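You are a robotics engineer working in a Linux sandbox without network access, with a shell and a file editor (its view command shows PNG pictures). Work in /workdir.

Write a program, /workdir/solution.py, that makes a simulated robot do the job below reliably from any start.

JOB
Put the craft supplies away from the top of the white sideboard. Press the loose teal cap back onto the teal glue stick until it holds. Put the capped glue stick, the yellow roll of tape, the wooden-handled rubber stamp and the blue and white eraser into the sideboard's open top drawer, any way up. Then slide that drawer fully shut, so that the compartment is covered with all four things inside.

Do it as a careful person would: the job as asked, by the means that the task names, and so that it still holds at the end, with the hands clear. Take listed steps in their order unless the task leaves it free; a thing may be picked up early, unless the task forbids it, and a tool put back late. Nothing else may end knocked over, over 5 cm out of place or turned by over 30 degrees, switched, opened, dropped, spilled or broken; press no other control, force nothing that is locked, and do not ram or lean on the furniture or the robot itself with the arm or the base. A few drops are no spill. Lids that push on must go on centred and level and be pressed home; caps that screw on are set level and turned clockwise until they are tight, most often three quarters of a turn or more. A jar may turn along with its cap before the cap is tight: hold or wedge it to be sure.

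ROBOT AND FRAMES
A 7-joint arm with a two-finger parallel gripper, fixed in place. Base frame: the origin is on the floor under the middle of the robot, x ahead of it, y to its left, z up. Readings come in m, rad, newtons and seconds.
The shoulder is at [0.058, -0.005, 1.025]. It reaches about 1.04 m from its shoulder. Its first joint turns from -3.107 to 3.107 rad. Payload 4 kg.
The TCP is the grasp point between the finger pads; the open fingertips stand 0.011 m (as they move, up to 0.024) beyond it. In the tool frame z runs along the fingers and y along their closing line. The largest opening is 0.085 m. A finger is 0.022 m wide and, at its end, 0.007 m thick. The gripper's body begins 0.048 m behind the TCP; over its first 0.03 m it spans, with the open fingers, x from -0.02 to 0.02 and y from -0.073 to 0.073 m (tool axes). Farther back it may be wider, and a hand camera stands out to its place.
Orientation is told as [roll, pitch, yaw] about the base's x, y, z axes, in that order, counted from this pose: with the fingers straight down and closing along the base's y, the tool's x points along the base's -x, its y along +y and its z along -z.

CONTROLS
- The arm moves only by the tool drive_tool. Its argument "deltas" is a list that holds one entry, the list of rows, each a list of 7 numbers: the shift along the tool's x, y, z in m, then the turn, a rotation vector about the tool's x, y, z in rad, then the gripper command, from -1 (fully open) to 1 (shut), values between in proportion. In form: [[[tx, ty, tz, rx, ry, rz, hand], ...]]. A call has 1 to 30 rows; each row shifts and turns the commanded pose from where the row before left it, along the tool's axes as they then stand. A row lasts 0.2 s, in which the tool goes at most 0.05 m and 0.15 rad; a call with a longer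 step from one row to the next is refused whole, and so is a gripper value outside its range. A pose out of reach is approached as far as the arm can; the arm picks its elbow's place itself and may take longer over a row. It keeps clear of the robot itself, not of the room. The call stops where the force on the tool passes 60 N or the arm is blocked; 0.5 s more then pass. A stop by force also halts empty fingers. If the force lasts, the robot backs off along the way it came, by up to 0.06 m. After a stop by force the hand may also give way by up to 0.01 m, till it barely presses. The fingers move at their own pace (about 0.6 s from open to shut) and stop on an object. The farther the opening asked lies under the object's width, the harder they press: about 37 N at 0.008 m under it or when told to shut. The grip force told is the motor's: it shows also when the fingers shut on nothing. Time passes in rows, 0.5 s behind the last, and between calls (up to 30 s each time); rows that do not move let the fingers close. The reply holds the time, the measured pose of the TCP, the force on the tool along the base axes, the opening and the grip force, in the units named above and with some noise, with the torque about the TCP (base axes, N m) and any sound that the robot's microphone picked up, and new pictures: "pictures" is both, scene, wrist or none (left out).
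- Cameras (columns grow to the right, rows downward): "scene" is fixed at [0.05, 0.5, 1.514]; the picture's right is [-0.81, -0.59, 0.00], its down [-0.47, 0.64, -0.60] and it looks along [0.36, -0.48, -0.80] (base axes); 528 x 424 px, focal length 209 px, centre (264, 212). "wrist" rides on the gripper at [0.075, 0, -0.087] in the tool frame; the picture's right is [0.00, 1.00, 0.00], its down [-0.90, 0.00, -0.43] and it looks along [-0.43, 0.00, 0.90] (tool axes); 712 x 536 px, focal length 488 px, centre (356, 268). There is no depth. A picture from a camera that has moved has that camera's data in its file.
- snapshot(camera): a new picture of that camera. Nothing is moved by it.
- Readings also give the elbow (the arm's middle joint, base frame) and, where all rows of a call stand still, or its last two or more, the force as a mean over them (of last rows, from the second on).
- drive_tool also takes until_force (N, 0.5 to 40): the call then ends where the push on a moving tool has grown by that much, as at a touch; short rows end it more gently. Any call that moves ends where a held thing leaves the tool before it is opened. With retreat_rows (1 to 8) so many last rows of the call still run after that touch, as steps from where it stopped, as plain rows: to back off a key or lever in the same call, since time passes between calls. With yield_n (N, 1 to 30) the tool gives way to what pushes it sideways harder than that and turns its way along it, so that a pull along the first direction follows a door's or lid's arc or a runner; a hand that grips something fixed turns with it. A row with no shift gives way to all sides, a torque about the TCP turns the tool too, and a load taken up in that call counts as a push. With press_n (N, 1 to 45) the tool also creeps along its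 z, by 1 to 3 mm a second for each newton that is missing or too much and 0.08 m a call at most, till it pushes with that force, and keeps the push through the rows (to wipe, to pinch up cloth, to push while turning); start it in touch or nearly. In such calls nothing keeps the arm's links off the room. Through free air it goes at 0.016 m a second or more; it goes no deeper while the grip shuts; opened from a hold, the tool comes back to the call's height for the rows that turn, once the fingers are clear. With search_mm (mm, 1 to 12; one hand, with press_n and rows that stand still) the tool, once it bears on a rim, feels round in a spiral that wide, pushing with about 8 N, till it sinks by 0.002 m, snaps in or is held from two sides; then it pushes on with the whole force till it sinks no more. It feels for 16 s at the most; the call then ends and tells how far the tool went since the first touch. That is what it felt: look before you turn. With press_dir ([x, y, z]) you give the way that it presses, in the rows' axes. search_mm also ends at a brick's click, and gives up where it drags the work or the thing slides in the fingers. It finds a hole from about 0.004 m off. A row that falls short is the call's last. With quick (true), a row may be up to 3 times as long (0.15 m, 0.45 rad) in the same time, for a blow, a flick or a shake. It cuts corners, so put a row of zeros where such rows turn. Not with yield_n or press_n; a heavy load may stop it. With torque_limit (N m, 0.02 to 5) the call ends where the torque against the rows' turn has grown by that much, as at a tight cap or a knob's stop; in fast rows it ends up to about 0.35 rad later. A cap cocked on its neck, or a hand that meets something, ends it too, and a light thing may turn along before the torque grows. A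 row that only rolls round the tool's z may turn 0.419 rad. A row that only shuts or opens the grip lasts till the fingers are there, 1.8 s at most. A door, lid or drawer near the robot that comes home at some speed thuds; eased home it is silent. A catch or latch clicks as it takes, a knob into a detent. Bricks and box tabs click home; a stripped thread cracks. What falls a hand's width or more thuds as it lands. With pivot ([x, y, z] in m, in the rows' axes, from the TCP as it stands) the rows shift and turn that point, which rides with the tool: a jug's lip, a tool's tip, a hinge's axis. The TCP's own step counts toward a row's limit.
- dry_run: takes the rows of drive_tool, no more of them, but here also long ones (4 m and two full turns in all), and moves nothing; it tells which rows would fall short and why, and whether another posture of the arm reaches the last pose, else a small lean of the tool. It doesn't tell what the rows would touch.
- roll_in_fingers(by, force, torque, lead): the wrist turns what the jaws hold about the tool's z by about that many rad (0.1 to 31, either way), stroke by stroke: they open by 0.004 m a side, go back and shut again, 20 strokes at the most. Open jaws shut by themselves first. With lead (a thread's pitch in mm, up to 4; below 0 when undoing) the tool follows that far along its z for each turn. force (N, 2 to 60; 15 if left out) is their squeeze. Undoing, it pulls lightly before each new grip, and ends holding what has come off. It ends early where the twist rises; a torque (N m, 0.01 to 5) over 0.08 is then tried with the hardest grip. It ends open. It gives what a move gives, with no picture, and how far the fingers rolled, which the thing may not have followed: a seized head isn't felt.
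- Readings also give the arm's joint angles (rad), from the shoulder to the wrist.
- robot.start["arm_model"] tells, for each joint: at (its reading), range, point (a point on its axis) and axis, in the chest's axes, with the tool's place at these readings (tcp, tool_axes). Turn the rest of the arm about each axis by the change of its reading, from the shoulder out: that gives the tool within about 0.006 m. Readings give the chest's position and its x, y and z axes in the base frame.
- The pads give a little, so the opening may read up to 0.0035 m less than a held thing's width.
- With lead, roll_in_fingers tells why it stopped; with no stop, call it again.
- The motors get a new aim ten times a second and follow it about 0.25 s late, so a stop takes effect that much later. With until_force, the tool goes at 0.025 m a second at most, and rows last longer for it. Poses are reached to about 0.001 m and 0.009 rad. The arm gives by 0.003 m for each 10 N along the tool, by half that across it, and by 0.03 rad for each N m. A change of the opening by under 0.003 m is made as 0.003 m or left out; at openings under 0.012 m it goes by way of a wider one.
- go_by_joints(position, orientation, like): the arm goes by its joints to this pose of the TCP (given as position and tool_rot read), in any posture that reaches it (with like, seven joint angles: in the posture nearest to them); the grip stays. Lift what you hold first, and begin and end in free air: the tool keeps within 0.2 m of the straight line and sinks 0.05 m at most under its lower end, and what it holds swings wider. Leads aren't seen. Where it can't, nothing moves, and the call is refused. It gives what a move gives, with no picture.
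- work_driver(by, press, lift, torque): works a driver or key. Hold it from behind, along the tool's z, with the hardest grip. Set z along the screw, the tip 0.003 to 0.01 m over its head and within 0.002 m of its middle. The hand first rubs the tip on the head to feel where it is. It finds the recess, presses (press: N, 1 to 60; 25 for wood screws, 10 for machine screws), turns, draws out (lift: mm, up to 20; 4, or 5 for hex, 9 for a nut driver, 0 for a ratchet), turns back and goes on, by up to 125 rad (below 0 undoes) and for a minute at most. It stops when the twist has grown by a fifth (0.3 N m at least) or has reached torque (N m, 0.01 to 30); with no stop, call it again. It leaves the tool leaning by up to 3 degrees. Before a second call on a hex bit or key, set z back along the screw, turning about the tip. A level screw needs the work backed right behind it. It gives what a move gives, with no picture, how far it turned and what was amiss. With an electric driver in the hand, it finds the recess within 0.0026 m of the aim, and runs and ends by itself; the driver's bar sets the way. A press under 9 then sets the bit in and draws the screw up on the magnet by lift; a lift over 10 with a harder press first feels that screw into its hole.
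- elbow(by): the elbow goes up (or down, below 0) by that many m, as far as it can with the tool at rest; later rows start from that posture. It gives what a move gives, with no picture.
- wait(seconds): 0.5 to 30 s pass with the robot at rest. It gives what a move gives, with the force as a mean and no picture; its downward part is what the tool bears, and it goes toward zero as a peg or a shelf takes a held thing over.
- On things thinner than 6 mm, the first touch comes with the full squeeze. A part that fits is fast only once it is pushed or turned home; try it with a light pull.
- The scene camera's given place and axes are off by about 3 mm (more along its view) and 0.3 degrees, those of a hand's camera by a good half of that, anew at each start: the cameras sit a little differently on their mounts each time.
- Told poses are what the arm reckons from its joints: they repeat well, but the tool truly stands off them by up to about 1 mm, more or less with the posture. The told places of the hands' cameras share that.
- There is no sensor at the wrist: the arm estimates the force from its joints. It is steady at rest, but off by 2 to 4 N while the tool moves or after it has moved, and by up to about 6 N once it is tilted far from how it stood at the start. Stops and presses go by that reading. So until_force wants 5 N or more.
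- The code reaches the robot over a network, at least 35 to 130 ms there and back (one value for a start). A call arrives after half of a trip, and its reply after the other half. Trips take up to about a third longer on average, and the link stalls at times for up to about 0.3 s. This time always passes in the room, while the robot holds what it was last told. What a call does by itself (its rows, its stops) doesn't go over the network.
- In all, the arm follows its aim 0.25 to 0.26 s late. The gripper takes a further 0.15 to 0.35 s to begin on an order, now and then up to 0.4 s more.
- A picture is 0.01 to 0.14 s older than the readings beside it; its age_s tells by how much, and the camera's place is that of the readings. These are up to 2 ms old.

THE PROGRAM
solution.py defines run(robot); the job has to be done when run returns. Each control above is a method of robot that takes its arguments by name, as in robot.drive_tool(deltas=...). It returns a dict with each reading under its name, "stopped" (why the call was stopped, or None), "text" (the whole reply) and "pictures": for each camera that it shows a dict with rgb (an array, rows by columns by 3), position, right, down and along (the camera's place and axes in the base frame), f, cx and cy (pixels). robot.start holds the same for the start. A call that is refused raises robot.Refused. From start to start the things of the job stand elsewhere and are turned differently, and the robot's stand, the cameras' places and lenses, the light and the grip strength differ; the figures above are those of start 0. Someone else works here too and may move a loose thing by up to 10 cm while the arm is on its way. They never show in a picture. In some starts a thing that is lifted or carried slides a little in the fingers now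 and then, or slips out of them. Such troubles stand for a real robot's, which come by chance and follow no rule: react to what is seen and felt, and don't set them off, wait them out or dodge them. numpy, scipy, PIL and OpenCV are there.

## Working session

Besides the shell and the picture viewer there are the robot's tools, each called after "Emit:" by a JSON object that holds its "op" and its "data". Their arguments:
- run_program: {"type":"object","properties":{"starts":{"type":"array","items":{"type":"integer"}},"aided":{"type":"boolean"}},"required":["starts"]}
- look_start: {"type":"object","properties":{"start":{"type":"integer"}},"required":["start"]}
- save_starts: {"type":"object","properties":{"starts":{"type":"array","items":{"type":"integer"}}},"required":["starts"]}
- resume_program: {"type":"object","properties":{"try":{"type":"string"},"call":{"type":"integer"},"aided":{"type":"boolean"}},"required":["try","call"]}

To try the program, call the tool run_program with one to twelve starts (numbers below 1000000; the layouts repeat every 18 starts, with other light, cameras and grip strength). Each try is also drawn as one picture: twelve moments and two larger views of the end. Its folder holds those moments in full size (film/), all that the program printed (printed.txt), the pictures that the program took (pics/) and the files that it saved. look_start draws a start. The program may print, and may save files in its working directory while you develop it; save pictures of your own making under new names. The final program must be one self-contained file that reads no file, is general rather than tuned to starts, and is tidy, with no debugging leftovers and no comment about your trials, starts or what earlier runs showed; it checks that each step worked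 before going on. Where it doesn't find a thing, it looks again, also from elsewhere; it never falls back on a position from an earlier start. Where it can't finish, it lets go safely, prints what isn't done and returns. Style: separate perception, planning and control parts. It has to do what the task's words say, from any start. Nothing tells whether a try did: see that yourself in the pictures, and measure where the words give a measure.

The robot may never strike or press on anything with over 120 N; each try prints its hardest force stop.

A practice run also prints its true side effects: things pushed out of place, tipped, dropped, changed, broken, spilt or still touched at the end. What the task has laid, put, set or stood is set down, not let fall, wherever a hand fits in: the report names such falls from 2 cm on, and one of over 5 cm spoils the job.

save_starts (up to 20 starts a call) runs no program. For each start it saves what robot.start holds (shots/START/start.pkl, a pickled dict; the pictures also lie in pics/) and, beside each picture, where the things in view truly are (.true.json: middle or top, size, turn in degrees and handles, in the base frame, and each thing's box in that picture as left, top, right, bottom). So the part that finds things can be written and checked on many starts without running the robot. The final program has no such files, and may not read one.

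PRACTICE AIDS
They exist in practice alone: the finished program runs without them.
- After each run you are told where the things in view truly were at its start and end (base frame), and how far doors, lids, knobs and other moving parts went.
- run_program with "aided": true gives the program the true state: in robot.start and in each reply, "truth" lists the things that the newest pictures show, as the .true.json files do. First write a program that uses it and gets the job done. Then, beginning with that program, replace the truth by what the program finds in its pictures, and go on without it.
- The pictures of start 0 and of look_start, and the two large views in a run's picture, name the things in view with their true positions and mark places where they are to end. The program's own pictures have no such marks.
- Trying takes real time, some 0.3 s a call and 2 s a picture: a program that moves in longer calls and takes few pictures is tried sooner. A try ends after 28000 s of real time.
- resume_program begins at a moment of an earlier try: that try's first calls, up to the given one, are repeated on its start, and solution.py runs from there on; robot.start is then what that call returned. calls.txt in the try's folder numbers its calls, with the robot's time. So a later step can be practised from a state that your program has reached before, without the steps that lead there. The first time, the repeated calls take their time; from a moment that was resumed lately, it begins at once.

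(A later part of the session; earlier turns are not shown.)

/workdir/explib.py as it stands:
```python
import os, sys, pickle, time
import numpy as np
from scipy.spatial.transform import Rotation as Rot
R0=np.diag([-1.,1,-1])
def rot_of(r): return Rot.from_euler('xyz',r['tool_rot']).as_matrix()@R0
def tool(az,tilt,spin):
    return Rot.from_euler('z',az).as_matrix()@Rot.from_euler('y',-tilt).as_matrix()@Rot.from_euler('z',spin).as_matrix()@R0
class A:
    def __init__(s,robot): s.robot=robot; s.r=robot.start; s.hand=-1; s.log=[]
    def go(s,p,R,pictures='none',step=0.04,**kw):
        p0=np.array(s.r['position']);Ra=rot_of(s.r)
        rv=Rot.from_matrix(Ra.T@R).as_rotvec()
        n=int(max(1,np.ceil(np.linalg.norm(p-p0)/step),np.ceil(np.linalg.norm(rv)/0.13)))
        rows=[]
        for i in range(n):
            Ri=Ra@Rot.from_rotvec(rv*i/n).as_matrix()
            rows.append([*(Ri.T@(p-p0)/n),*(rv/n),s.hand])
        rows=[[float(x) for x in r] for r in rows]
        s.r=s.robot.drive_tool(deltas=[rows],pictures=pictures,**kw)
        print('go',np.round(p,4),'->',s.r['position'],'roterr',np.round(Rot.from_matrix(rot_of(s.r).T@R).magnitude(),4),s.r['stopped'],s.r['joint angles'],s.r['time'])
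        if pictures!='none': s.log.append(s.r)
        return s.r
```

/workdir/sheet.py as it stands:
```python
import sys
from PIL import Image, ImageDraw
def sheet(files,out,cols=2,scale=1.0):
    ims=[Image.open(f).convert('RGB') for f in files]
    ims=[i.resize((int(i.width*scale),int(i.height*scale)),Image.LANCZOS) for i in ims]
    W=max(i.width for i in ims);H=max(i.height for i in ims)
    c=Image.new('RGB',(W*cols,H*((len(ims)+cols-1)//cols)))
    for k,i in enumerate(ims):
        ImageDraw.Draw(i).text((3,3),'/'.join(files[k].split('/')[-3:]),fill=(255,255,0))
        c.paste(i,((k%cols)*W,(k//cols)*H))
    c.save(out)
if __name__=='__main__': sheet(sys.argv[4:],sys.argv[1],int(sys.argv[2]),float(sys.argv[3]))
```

Emit:
{"op": "run_program", "data": {"starts": [2], "aided": true}}

```text
start 2: the program ran to its end; ended at 49 s after 19 calls; force stops 0; side effects: none; picture: runs/004_start2/film.png
truly, at the start (base frame, m): glue stick middle [0.686, 0.237, 0.842], turned -101.0 degrees; washi tape roll middle [0.897, 0.041, 0.807], turned -6.0 degrees; top sideboard drawer inside top [0.58, 0.27, 0.576], turned -90.0 degrees; rubber stamp middle [0.81, -0.151, 0.839], turned 100.0 degrees; eraser middle [0.722, 0.092, 0.806], turned 46.0 degrees; top sideboard drawer middle [0.518, 0.27, 0.628], slid to 0.28 (shut 0.0, open 0.348); glue stick cap middle [0.73, 0.157, 0.812], turned 0.0 degrees
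truly, at the end (base frame, m): glue stick middle [0.686, 0.237, 0.842], turned -101.0 degrees; washi tape roll middle [0.897, 0.041, 0.807], turned -6.0 degrees; top sideboard drawer inside top [0.58, 0.27, 0.576], turned -90.0 degrees; rubber stamp middle [0.81, -0.151, 0.839], turned 100.0 degrees; eraser middle [0.722, 0.092, 0.806], turned 46.0 degrees; top sideboard drawer middle [0.518, 0.27, 0.628], slid to 0.28 (shut 0.0, open 0.348)
truly, parts that move: top sideboard drawer slides from 0 (shut) to 348 (open) mm: 280 at the start, 280 to 280 on the way, 280 at the end; kitchen scale tare button slides from 0 (shut) to 2 (open) mm: -0 at the start, -0 to -0 on the way, -0 at the end; Advent journal cover turns from 0 (shut) to 175 (open) degrees: -0 at the start, -0 to -0 on the way, -0 at the end
go [0.4153 0.1021 1.2094] -> [0.4152, 0.1021, 1.2102] roterr 0.0041 None [-0.375, 0.251, -0.932, 1.14, 0.211, 1.843, 1.162] 3.0
go [0.4153 0.1021 1.2094] -> [0.4153, 0.1022, 1.2088] roterr 0.0078 None [-0.188, 0.204, -0.625, 1.145, 0.117, 1.831, -0.255] 5.9
go [0.55 0.2  1.  ] -> [0.5506, 0.1992, 0.9997] roterr 0.0044 None [-0.363, 0.838, -1.295, 2.454, 2.503, 1.323, -2.231] 11.3
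go [0.62  0.215 0.86 ] -> [0.6214, 0.2145, 0.8613] roterr 0.0054 None [-0.138, 1.239, -0.773, 2.283, 3.061, 1.55, -2.41] 13.1
go [0.62  0.215 0.83 ] -> [0.6191, 0.2155, 0.8293] roterr 0.0035 None [0.337, 1.288, -0.117, 2.22, 3.06, 1.871, -3.06] 15.1
go [0.62  0.215 0.9  ] -> [0.6201, 0.2142, 0.8996] roterr 0.0031 None [0.173, 0.916, -0.344, 2.323, 2.986, 1.403, -2.875] 16.2
go [0.66 0.14 0.9 ] -> [0.6607, 0.141, 0.9005] roterr 0.0076 None [-0.152, 0.974, -0.552, 2.267, 3.046, 1.337, -2.683] 17.3
go [0.66 0.14 0.85] -> [0.6599, 0.1399, 0.8509] roterr 0.0138 None [0.192, 1.026, -0.099, 2.248, 3.063, 1.435, -3.06] 19.6
go [0.66 0.14 0.95] -> [0.66, 0.1398, 0.9481] roterr 0.0102 None [-0.017, 0.757, -0.358, 2.281, 3.032, 1.182, -2.883] 21.8
go [ 0.72 -0.13  0.95] -> [0.72, -0.13, 0.9515] roterr 0.0076 None [-0.663, 0.815, -0.686, 2.054, 2.876, 0.88, -2.531] 24.5
go [ 0.74  -0.135  0.88 ] -> [0.7397, -0.1348, 0.8805] roterr 0.0101 None [-0.663, 1.108, -0.702, 2.007, 3.049, 1.15, -2.482] 25.6
go [ 0.74  -0.135  0.97 ] -> [0.7394, -0.1366, 0.9685] roterr 0.0065 None [-0.672, 0.714, -0.723, 1.85, 2.391, 0.49, -2.121] 27.8
go [ 0.81 -0.15  0.95] -> [0.8104, -0.1491, 0.952] roterr 0.0095 None [0.166, 0.878, 0.798, 1.175, 2.224, -0.784, -2.587] 31.1
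go [0.8  0.04 0.95] -> [0.8005, 0.0397, 0.9489] roterr 0.0052 None [0.403, 0.731, 0.553, 1.527, 2.019, -0.295, -2.279] 33.0
go [0.86 0.04 0.87] -> [0.8606, 0.0401, 0.8696] roterr 0.0054 None [-0.084, 0.942, -0.283, 1.417, 2.1, 0.239, -1.988] 35.2
go [0.6 0.2 1.1] -> [0.5993, 0.2001, 1.0989] roterr 0.0057 None [0.237, 0.222, -0.429, 1.85, 1.178, 0.62, -1.466] 38.5
go [0.3  0.4  1.25] -> [0.2994, 0.3995, 1.2504] roterr 0.0056 None [0.367, 0.073, -0.799, 1.272, 0.183, 1.33, -0.25] 41.2
go [0.3  0.4  1.25] -> [0.3004, 0.3999, 1.25] roterr 0.0087 None [0.218, 0.098, -0.97, 1.267, 0.204, 1.333, 0.995] 43.9
go [0.3  0.4  1.25] -> [0.3002, 0.4001, 1.2499] roterr 0.0059 None [0.424, 0.073, -0.73, 1.269, 0.166, 1.333, -1.491] 48.6
```

```bash
cd /workdir; P=runs/004_start2/pics; ls $P | grep png | tr '\n' ' '; python3 sheet.py v/a.png 2 1 $P/004_wrist.png $P/005_wrist.png $P/008_wrist.png $P/011_wrist.png $P/013_wrist.png $P/015_wrist.png;  python3 sheet.py v/b.png 2 1.5 $P/005_scene.png $P/017_scene.png $P/018_scene.png $P/019_scene.png
```

```text
000_scene.png 000_wrist.png 006_scene.png 006_wrist.png 007_scene.png 007_wrist.png 010_scene.png 010_wrist.png 012_wrist.png 013_scene.png 013_wrist.png 015_scene.png 015_wrist.png 017_scene.png 017_wrist.png 018_scene.png 018_wrist.png 019_scene.png 019_wrist.png 020_scene.png 020_wrist.png 021_scene.png 021_wrist.png Traceback (most recent call last):
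  File "/workdir/sheet.py", line 12, in <module>
    if __name__=='__main__': sheet(sys.argv[4:],sys.argv[1],int(sys.argv[2]),float(sys.argv[3]))
                             ~~~~~^^^^^^^^^^^^^^^^^^^^^^^^^^^^^^^^^^^^^^^^^^^^^^^^^^^^^^^^^^^^^^
  File "/workdir/sheet.py", line 4, in sheet
    ims=[Image.open(f).convert('RGB') for f in files]
         ~~~~~~~~~~^^^
    fp = builtins.open(filename, "rb")
FileNotFoundError: [Errno 2] No such file or directory: 'runs/004_start2/pics/004_wrist.png'
Traceback (most recent call last):
  File "/workdir/sheet.py", line 12, in <module>
    if __name__=='__main__': sheet(sys.argv[4:],sys.argv[1],int(sys.argv[2]),float(sys.argv[3]))
                             ~~~~~^^^^^^^^^^^^^^^^^^^^^^^^^^^^^^^^^^^^^^^^^^^^^^^^^^^^^^^^^^^^^^
  File "/workdir/sheet.py", line 4, in sheet
    ims=[Image.open(f).convert('RGB') for f in files]
         ~~~~~~~~~~^^^
FileNotFoundError: [Errno 2] No such file or directory: 'runs/004_start2/pics/005_scene.png'
```

View /workdir/v/a.png

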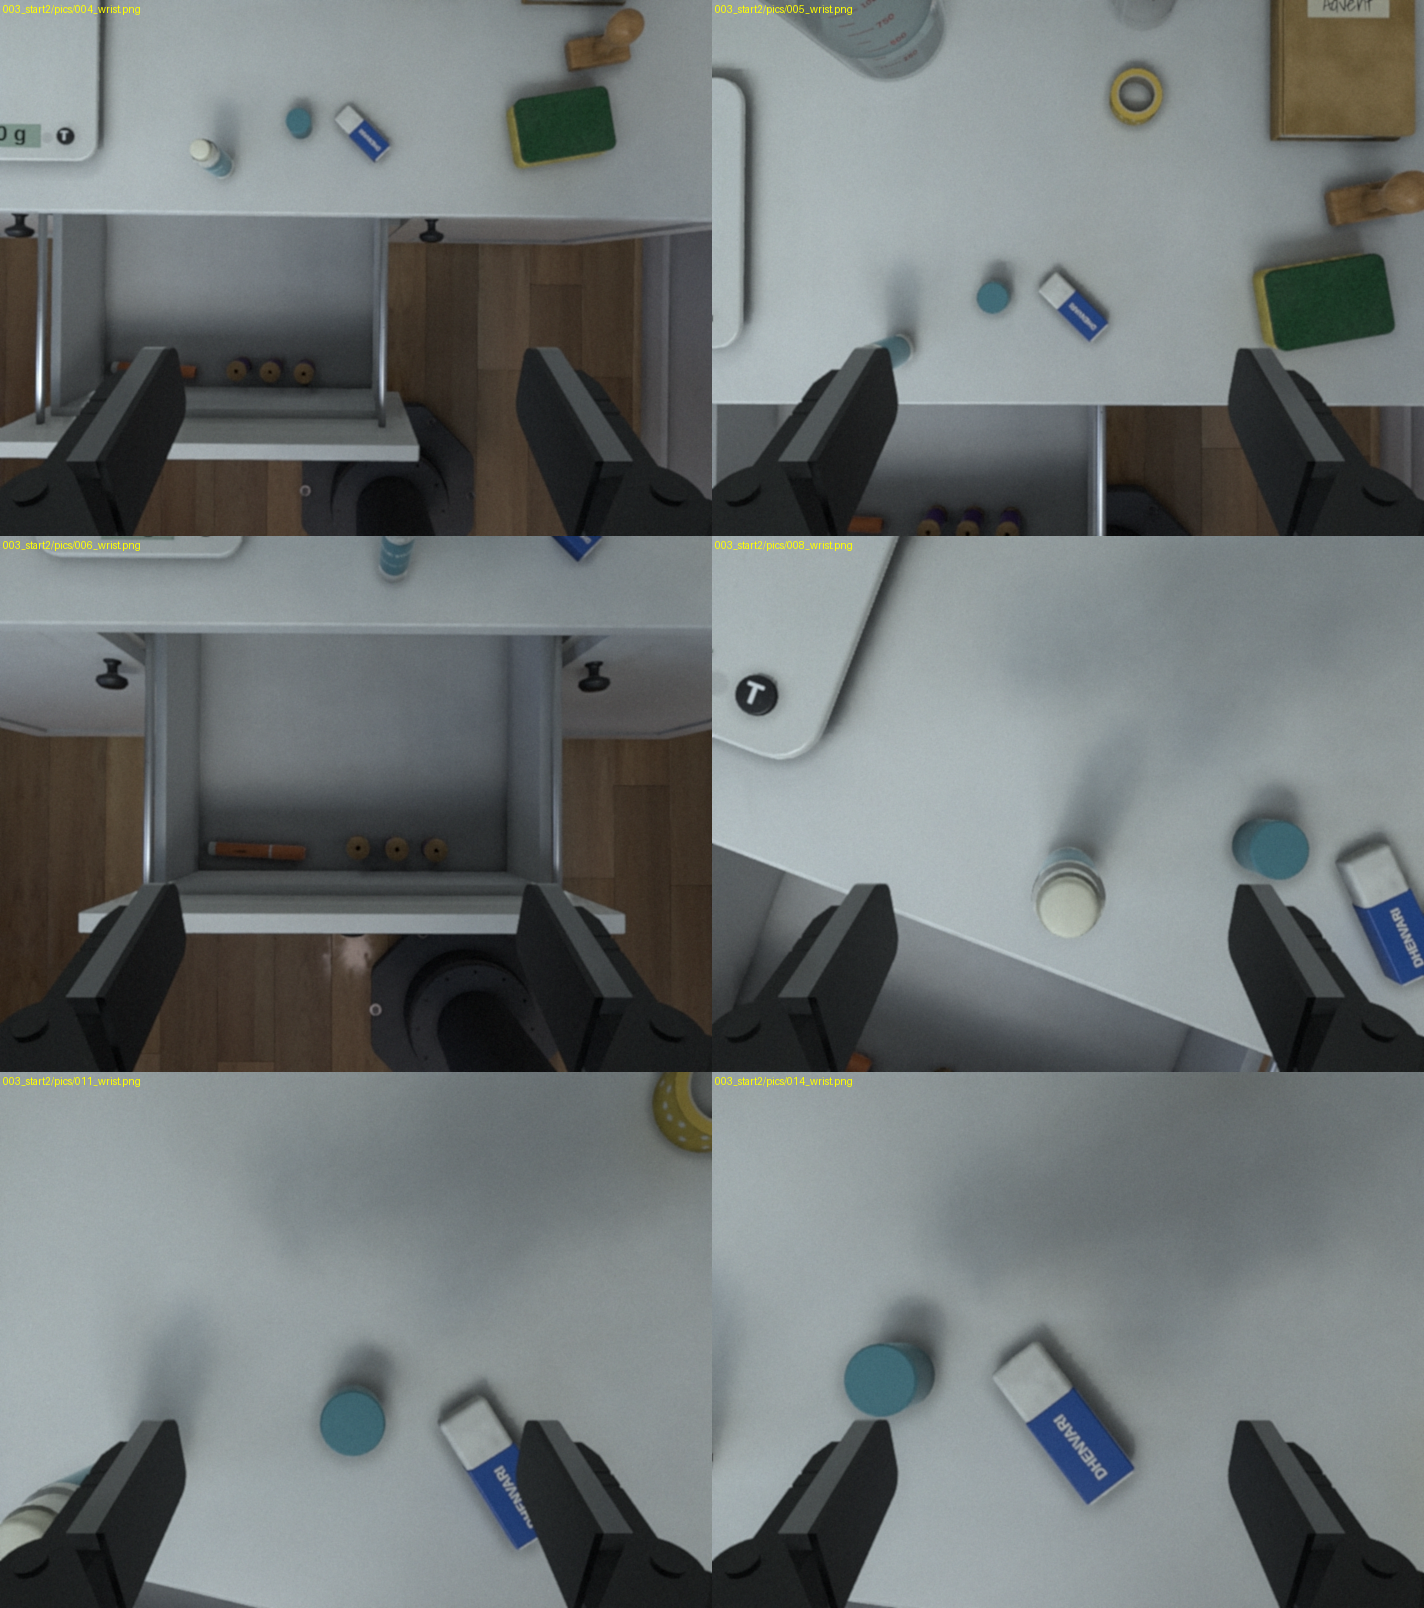

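View /workdir/v/b.png

```text
The path /workdir/v/b.png does not exist. Please provide a valid path.
```

```bash
cd /workdir; P=runs/004_start2/pics; python3 sheet.py v/a.png 2 1 $P/006_wrist.png $P/007_wrist.png $P/010_wrist.png $P/013_wrist.png $P/015_wrist.png $P/017_wrist.png;  python3 sheet.py v/b.png 2 1.4 $P/007_scene.png $P/019_scene.png $P/020_scene.png $P/021_scene.png
```

```text
(no output)
```

View /workdir/v/a.png

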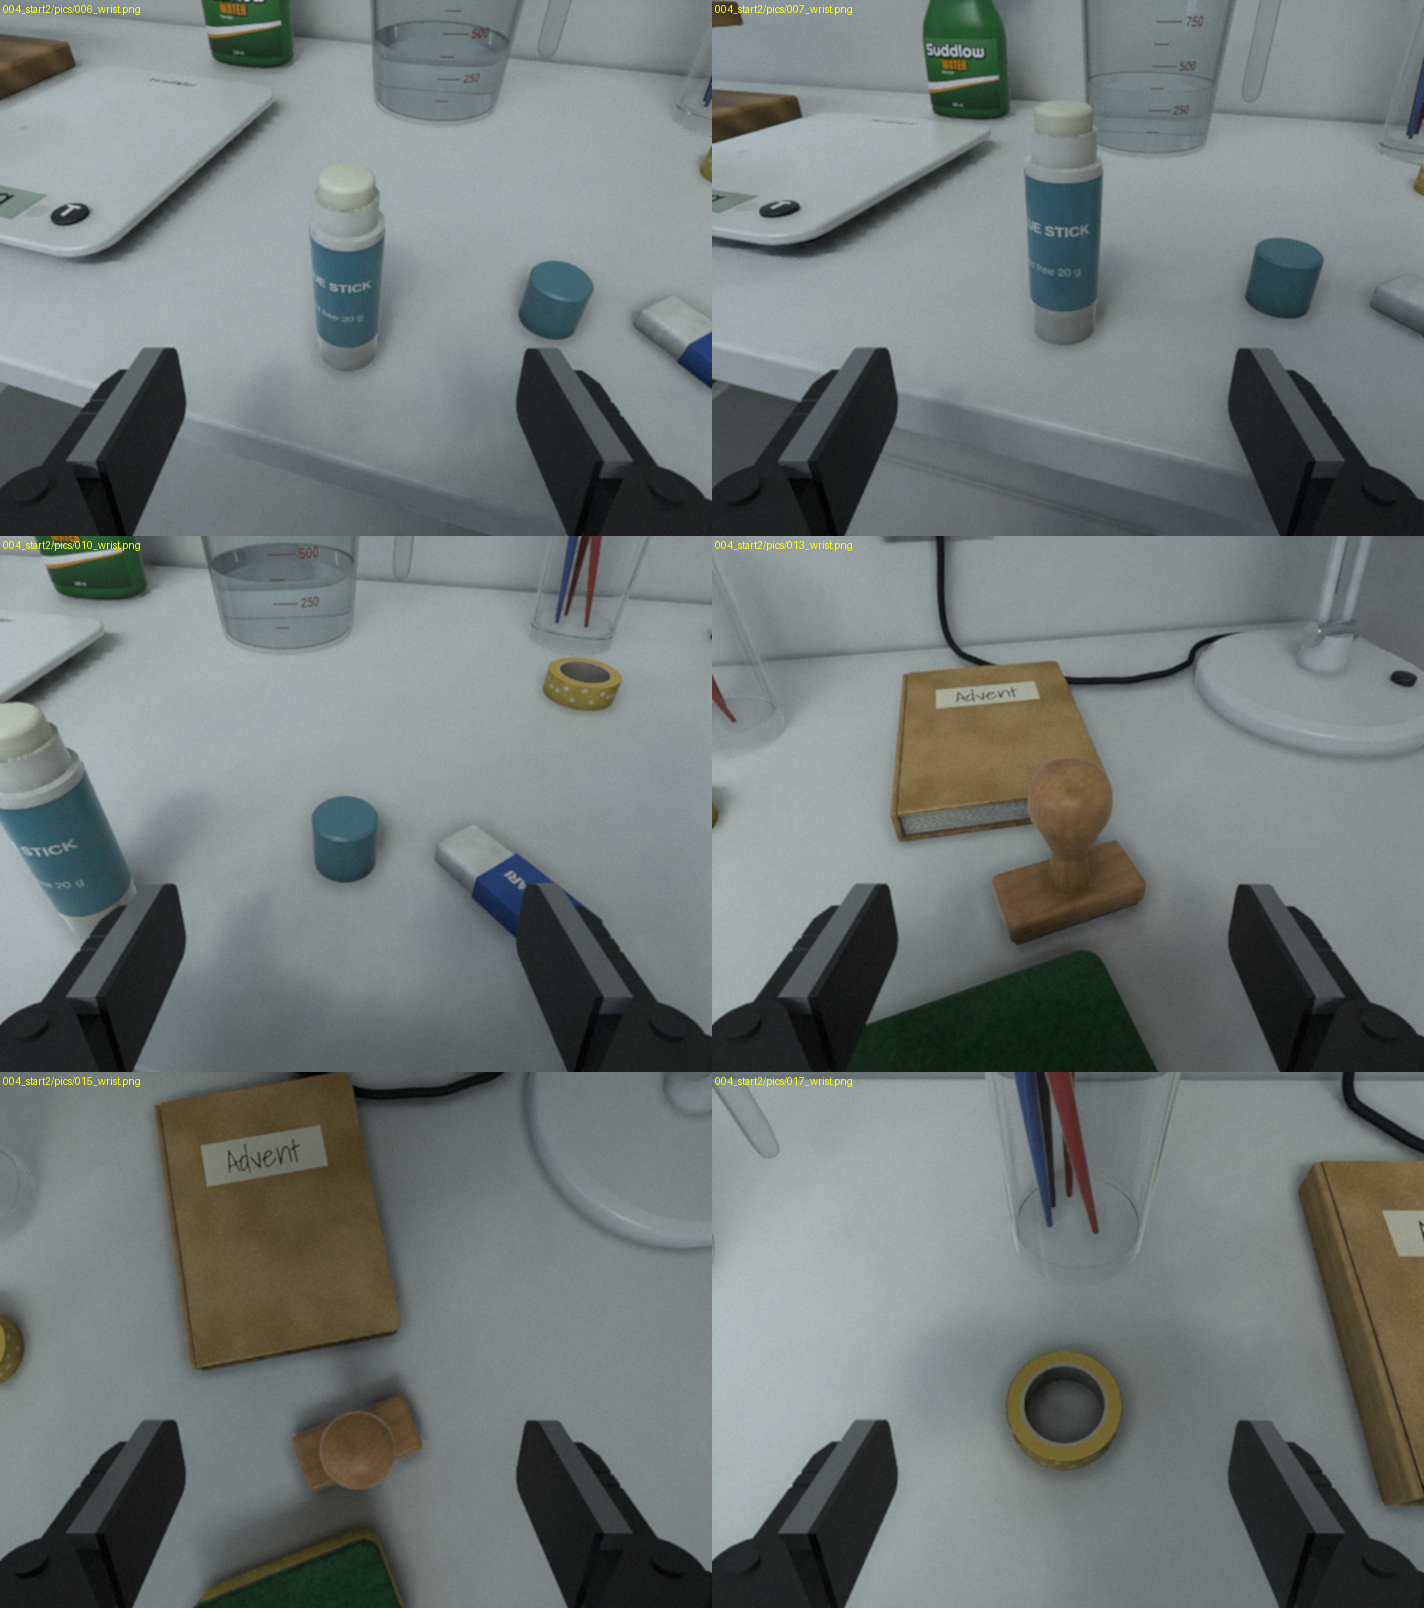

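View /workdir/v/b.png

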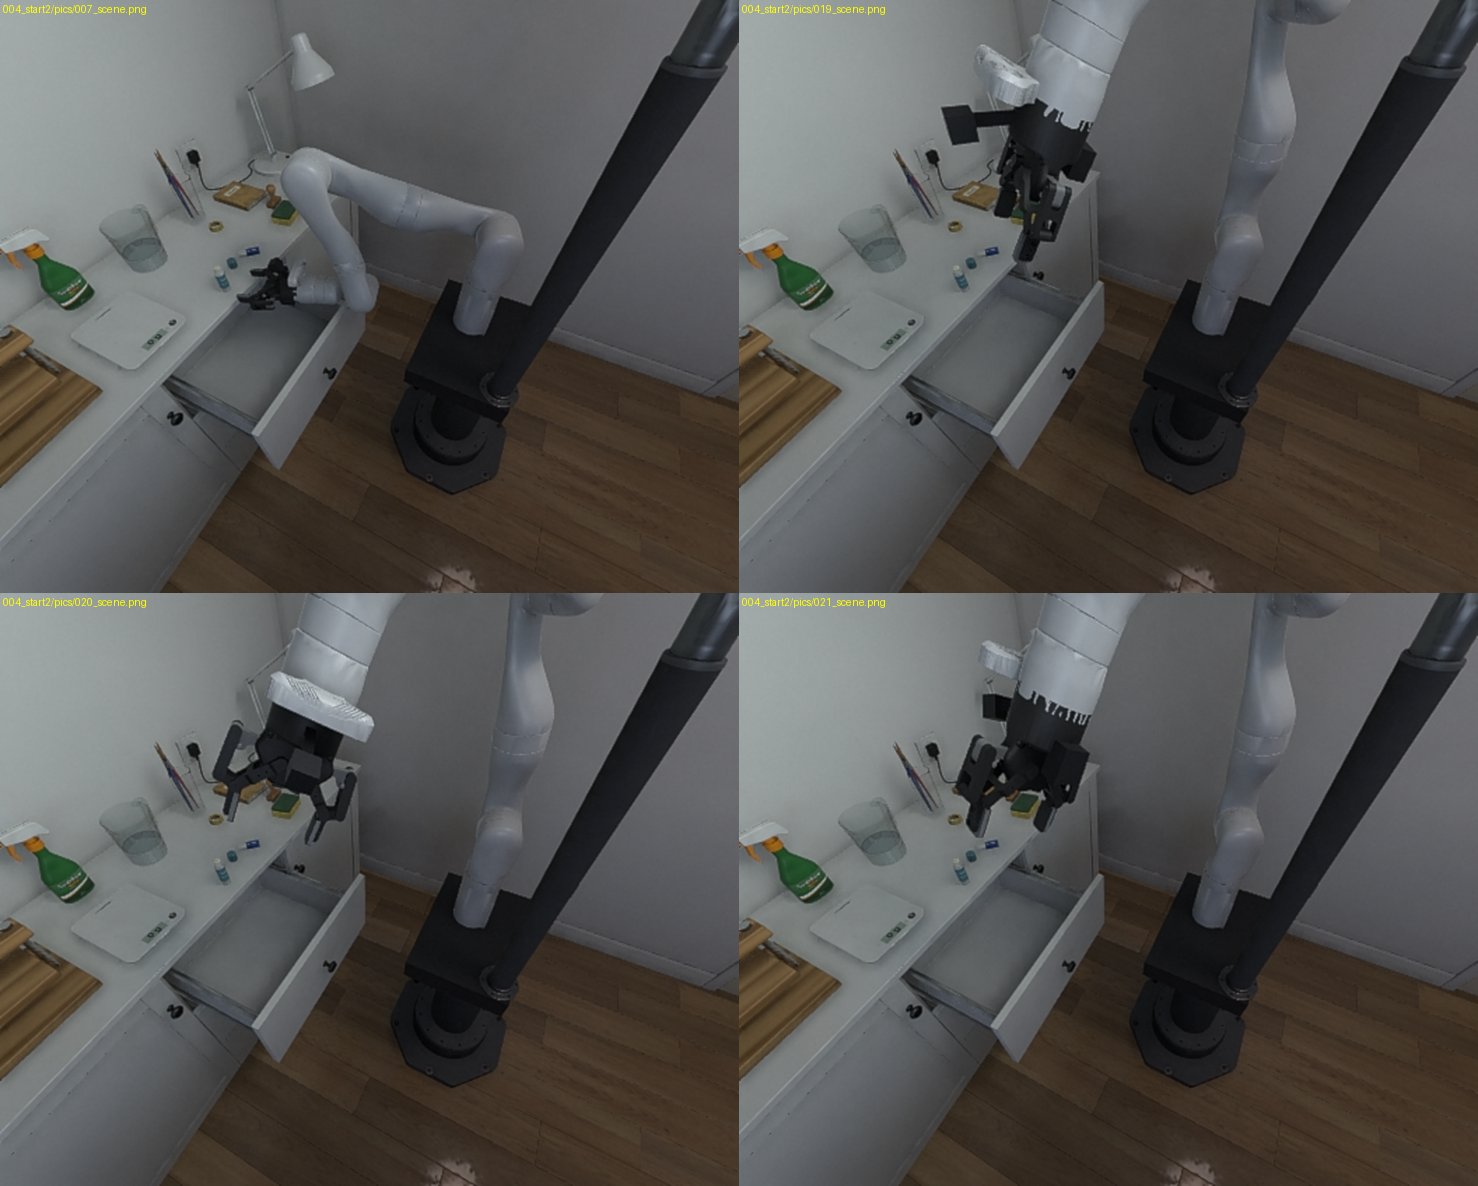

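```bash
cd /workdir; cat > meas.py <<'E'
import json, numpy as np, cv2
from PIL import Image
def load(path):
    j=json.load(open(path+'.json')); j={k:np.array(v) if isinstance(v,list) else v for k,v in j.items()}
    j['rgb']=np.array(Image.open(path+'.png').convert('RGB')); return j
def proj(c,P):
    d=np.asarray(P,float)-c['position']; z=d@c['along']
    return np.stack([c['cx']+c['f']*(d@c['right'])/z,c['cy']+c['f']*(d@c['down'])/z],-1)
def ray(c,u,v): return c['along']+(u-c['cx'])/c['f']*c['right']+(v-c['cy'])/c['f']*c['down']
def onz(c,u,v,z):
    r=ray(c,u,v); return c['position']+r*(z-c['position'][2])/r[2]
def crop(c,box,k,lines=(),gain=1.0,pts=()):
    x0,y0,x1,y1=box
    im=cv2.resize(np.clip(c['rgb'][y0:y1,x0:x1]*gain,0,255).astype(np.uint8),None,fx=k,fy=k,interpolation=cv2.INTER_CUBIC)
    for L in lines:
        q=(proj(c,L)-[x0,y0])*k
        cv2.polylines(im,[np.round(q*16).astype(np.int32)],False,(255,0,0),1,cv2.LINE_AA,4)
    return im
def circ(p,r,z): 
    a=np.linspace(0,2*np.pi,60); return np.stack([p[0]+r*np.cos(a),p[1]+r*np.sin(a),z+0*a],1)
def box(lo,hi,R=np.eye(3),p=np.zeros(3)):
    L=[]
    for ax in range(3):
        o=[i for i in range(3) if i!=ax]
        for a in (lo,hi):
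            for b in (lo,hi):
                s=np.zeros((2,3)); s[0,ax]=lo[ax]; s[1,ax]=hi[ax]; s[:,o[0]]=a[o[0]]; s[:,o[1]]=b[o[1]]; L.append(s@R.T+p)
    return L
def hcat(ims,out):
    H=max(i.shape[0] for i in ims)
    Image.fromarray(np.hstack([np.pad(i,((0,H-i.shape[0]),(0,4),(0,0))) for i in ims])).save(out)
E
python3 - <<'E'
from meas import *
P='runs/004_start2/pics/'
c=load(P+'007_wrist'); s=[0.686,0.237]
L=[circ(s,0.0118,0.8),circ(s,0.0125,0.812),circ(s,0.0125,0.861),circ(s,0.0105,0.874),circ(s,0.009,0.883)]
a=crop(c,(290,85,410,360),3.5,L,1.4); a0=crop(c,(290,85,410,360),3.5,[],1.4)
c=load(P+'013_wrist'); s=[0.81,-0.151]
from scipy.spatial.transform import Rotation as Rot
R=Rot.from_euler('z',100,degrees=True).as_matrix()
L=box([-.031,-.014,0.004],[.031,.014,.019],R,np.array([*s,0.8]))+[circ(s,0.016,0.862),circ(s,0.008,0.82)]
b=crop(c,(270,210,450,420),4,L,1.6)
hcat([a0,a,b],'v/a.png')
E
```

```text
(no output)
```

View /workdir/v/a.png

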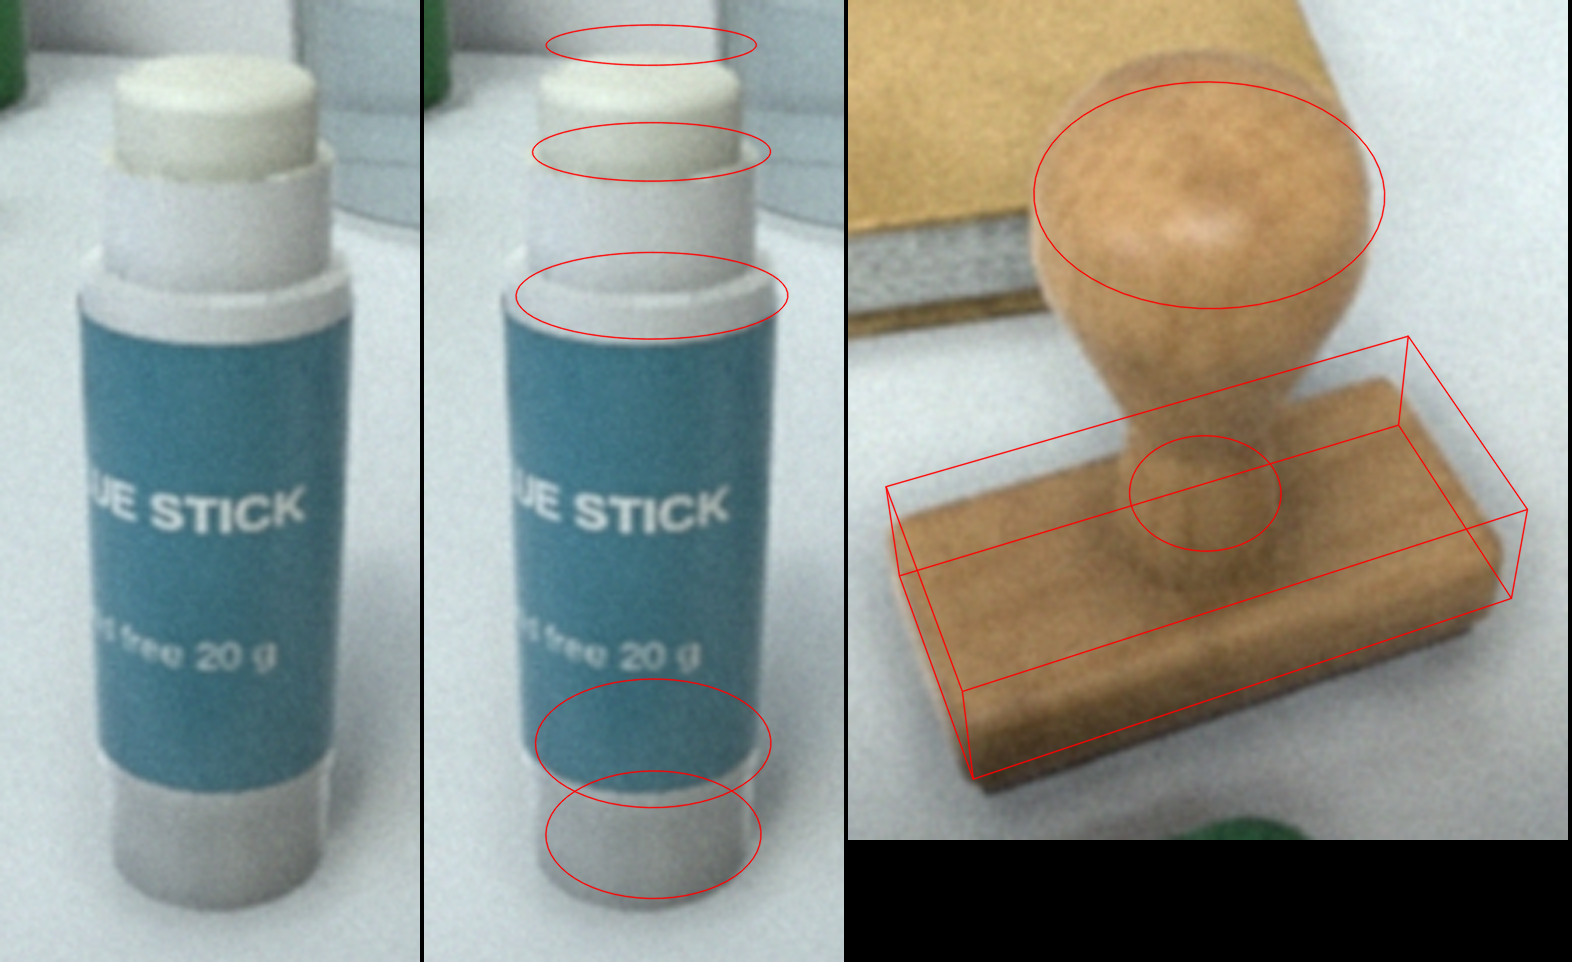

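```bash
cd /workdir; python3 - <<'E'
from meas import *
import pickle
from explib import rot_of
log=pickle.load(open('runs/004_start2/log.pkl','rb'))
ims=[]
for r in log[-3:]:
    c=r['pictures']['scene']; R=rot_of(r); p=np.array(r['position'])
    L=box([.062,-.02,-.115],[.10,.02,-.08],R,p)+box([.035,-.047,-.175],[.075,.047,-.148],R,p)+box([-.06,-.025,-.11],[-.035,.025,-.06],R,p)+box([-.011,-.05,-.03],[.011,.05,.011],R,p)
    q=proj(c,p+R@[0,0,-.08]).astype(int)
    bx=(q[0]-75,max(q[1]-80,0),q[0]+75,q[1]+90)
    ims.append(np.vstack([crop(c,bx,3.6,[],2.2),crop(c,bx,3.6,L,2.2)]))
hcat(ims,'v/a.png')
E
```

```text
(no output)
```

View /workdir/v/a.png

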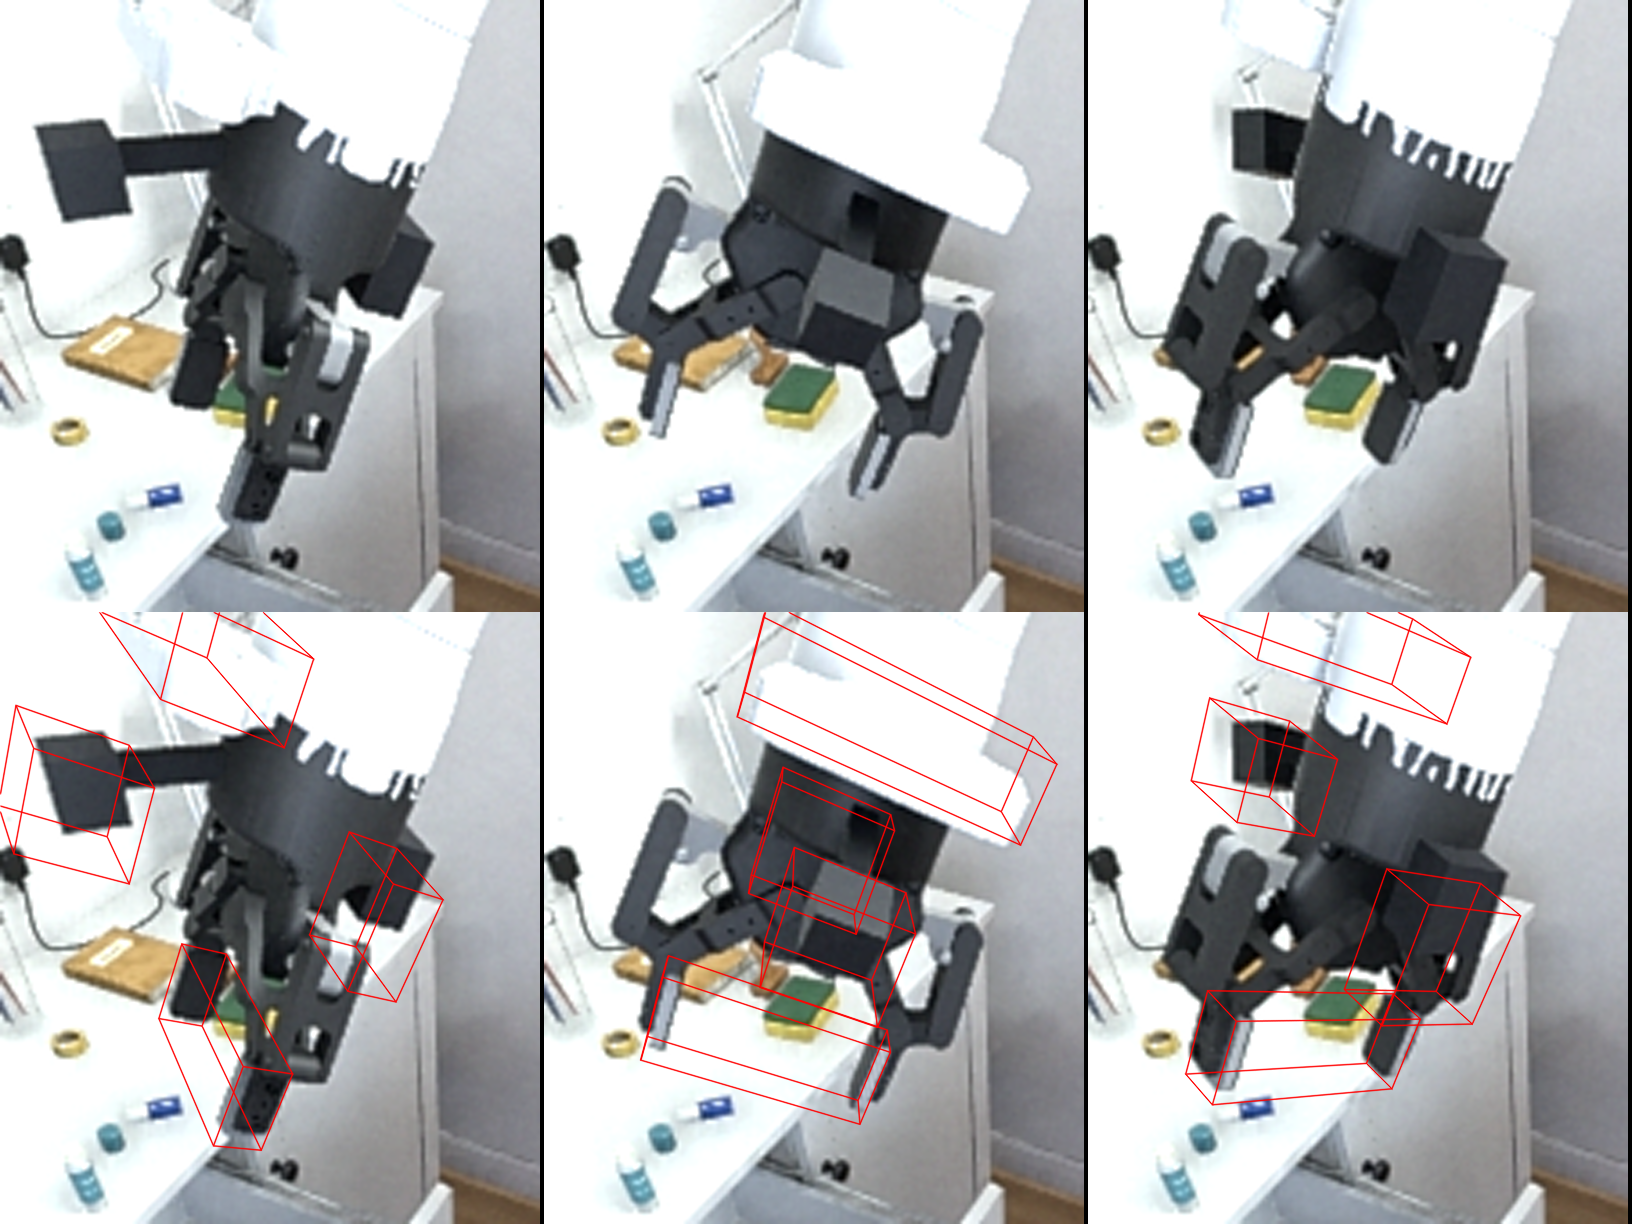

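```bash
cd /workdir; python3 - <<'E'
from meas import *
P='runs/003_start2/pics/'
def tri(obs):
    A=np.zeros((3,3));b=np.zeros(3)
    for c,u,v in obs:
        r=ray(c,u,v);r/=np.linalg.norm(r);M=np.eye(3)-np.outer(r,r);A+=M;b+=M@c['position']
    return np.linalg.solve(A,b).round(4)
a=load(P+'004_wrist');b=load(P+'006_wrist');c=load(P+'005_wrist');w0=load(P+'000_wrist')
print('front edge',onz(c,400,405,0.8),onz(b,300,624-536,0.8),onz(a,300,211,0.8))
print('front panel top outer right',tri([(a,419,459),(b,625,933-536)]))
print('front panel top inner right',tri([(a,419,444),(b,625,914-536)]))
print('front panel bottom inner right',tri([(a,399,392),(b,566,884-536)]))
print('right knob',tri([(a,431,236),(b,594,683-536)]),'left knob',tri([(a,19,231),(b,112,681-536)]))
print('spools',tri([(a,236,370),(b,358,847-536)]),tri([(a,304,373),(b,435,850-536)]))
print('marker',onz(b,208,850-536,0.585),onz(b,306,852-536,0.585))
print('floor corners',onz(b,198,871-536,0.576),onz(b,508,871-536,0.576))
O=np.array([0.346,0.27,0])
L=box([0.03,-.2175,.55],[.048,.2175,.78],p=O)+box([0.29,-.8,.78],[.74,.8,.8],p=O)+box([0.0545,-.202,.576],[.4135,.202,.576],p=O)
s=load('runs/004_start2/pics/018_scene')
hcat([crop(b,(0,0,712,536),1.3,L,1.5),crop(s,(0,0,528,424),1.7,L,1.5)],'v/a.png')
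s=load('shots/15/pics/000_scene');R=np.array([[0,1,0],[-1,0,0],[0,0,1.]]);O=np.array([0.32,-0.296,0])
L=box([0.03,-.2175,.55],[.048,.2175,.78],R,O)+box([0.29,-.8,.78],[.74,.8,.8],R,O)+box([0.0545,-.202,.576],[.4135,.202,.576],R,O)
hcat([crop(s,(30,90,430,370),4,L,1.8)],'v/b.png')
E
```

```text
front edge [0.63655497 0.06280939 0.8       ] [0.63627938 0.3195435  0.8       ] [0.63998412 0.16044034 0.8       ]
front panel top outer right [0.3676 0.0288 0.7696]
front panel top inner right [0.3847 0.0291 0.7705]
front panel bottom inner right [0.4047 0.0388 0.66  ]
right knob [ 6.243e-01 -5.000e-04  6.545e-01] left knob [0.626  0.5517 0.6589]
spools [0.4335 0.2703 0.6172] [0.4285 0.1746 0.608 ]
marker [0.42630932 0.46294734 0.585     ] [0.42376115 0.33673376 0.585     ]
floor corners [0.39817277 0.47867036 0.576     ] [0.39828488 0.07425559 0.576     ]
```

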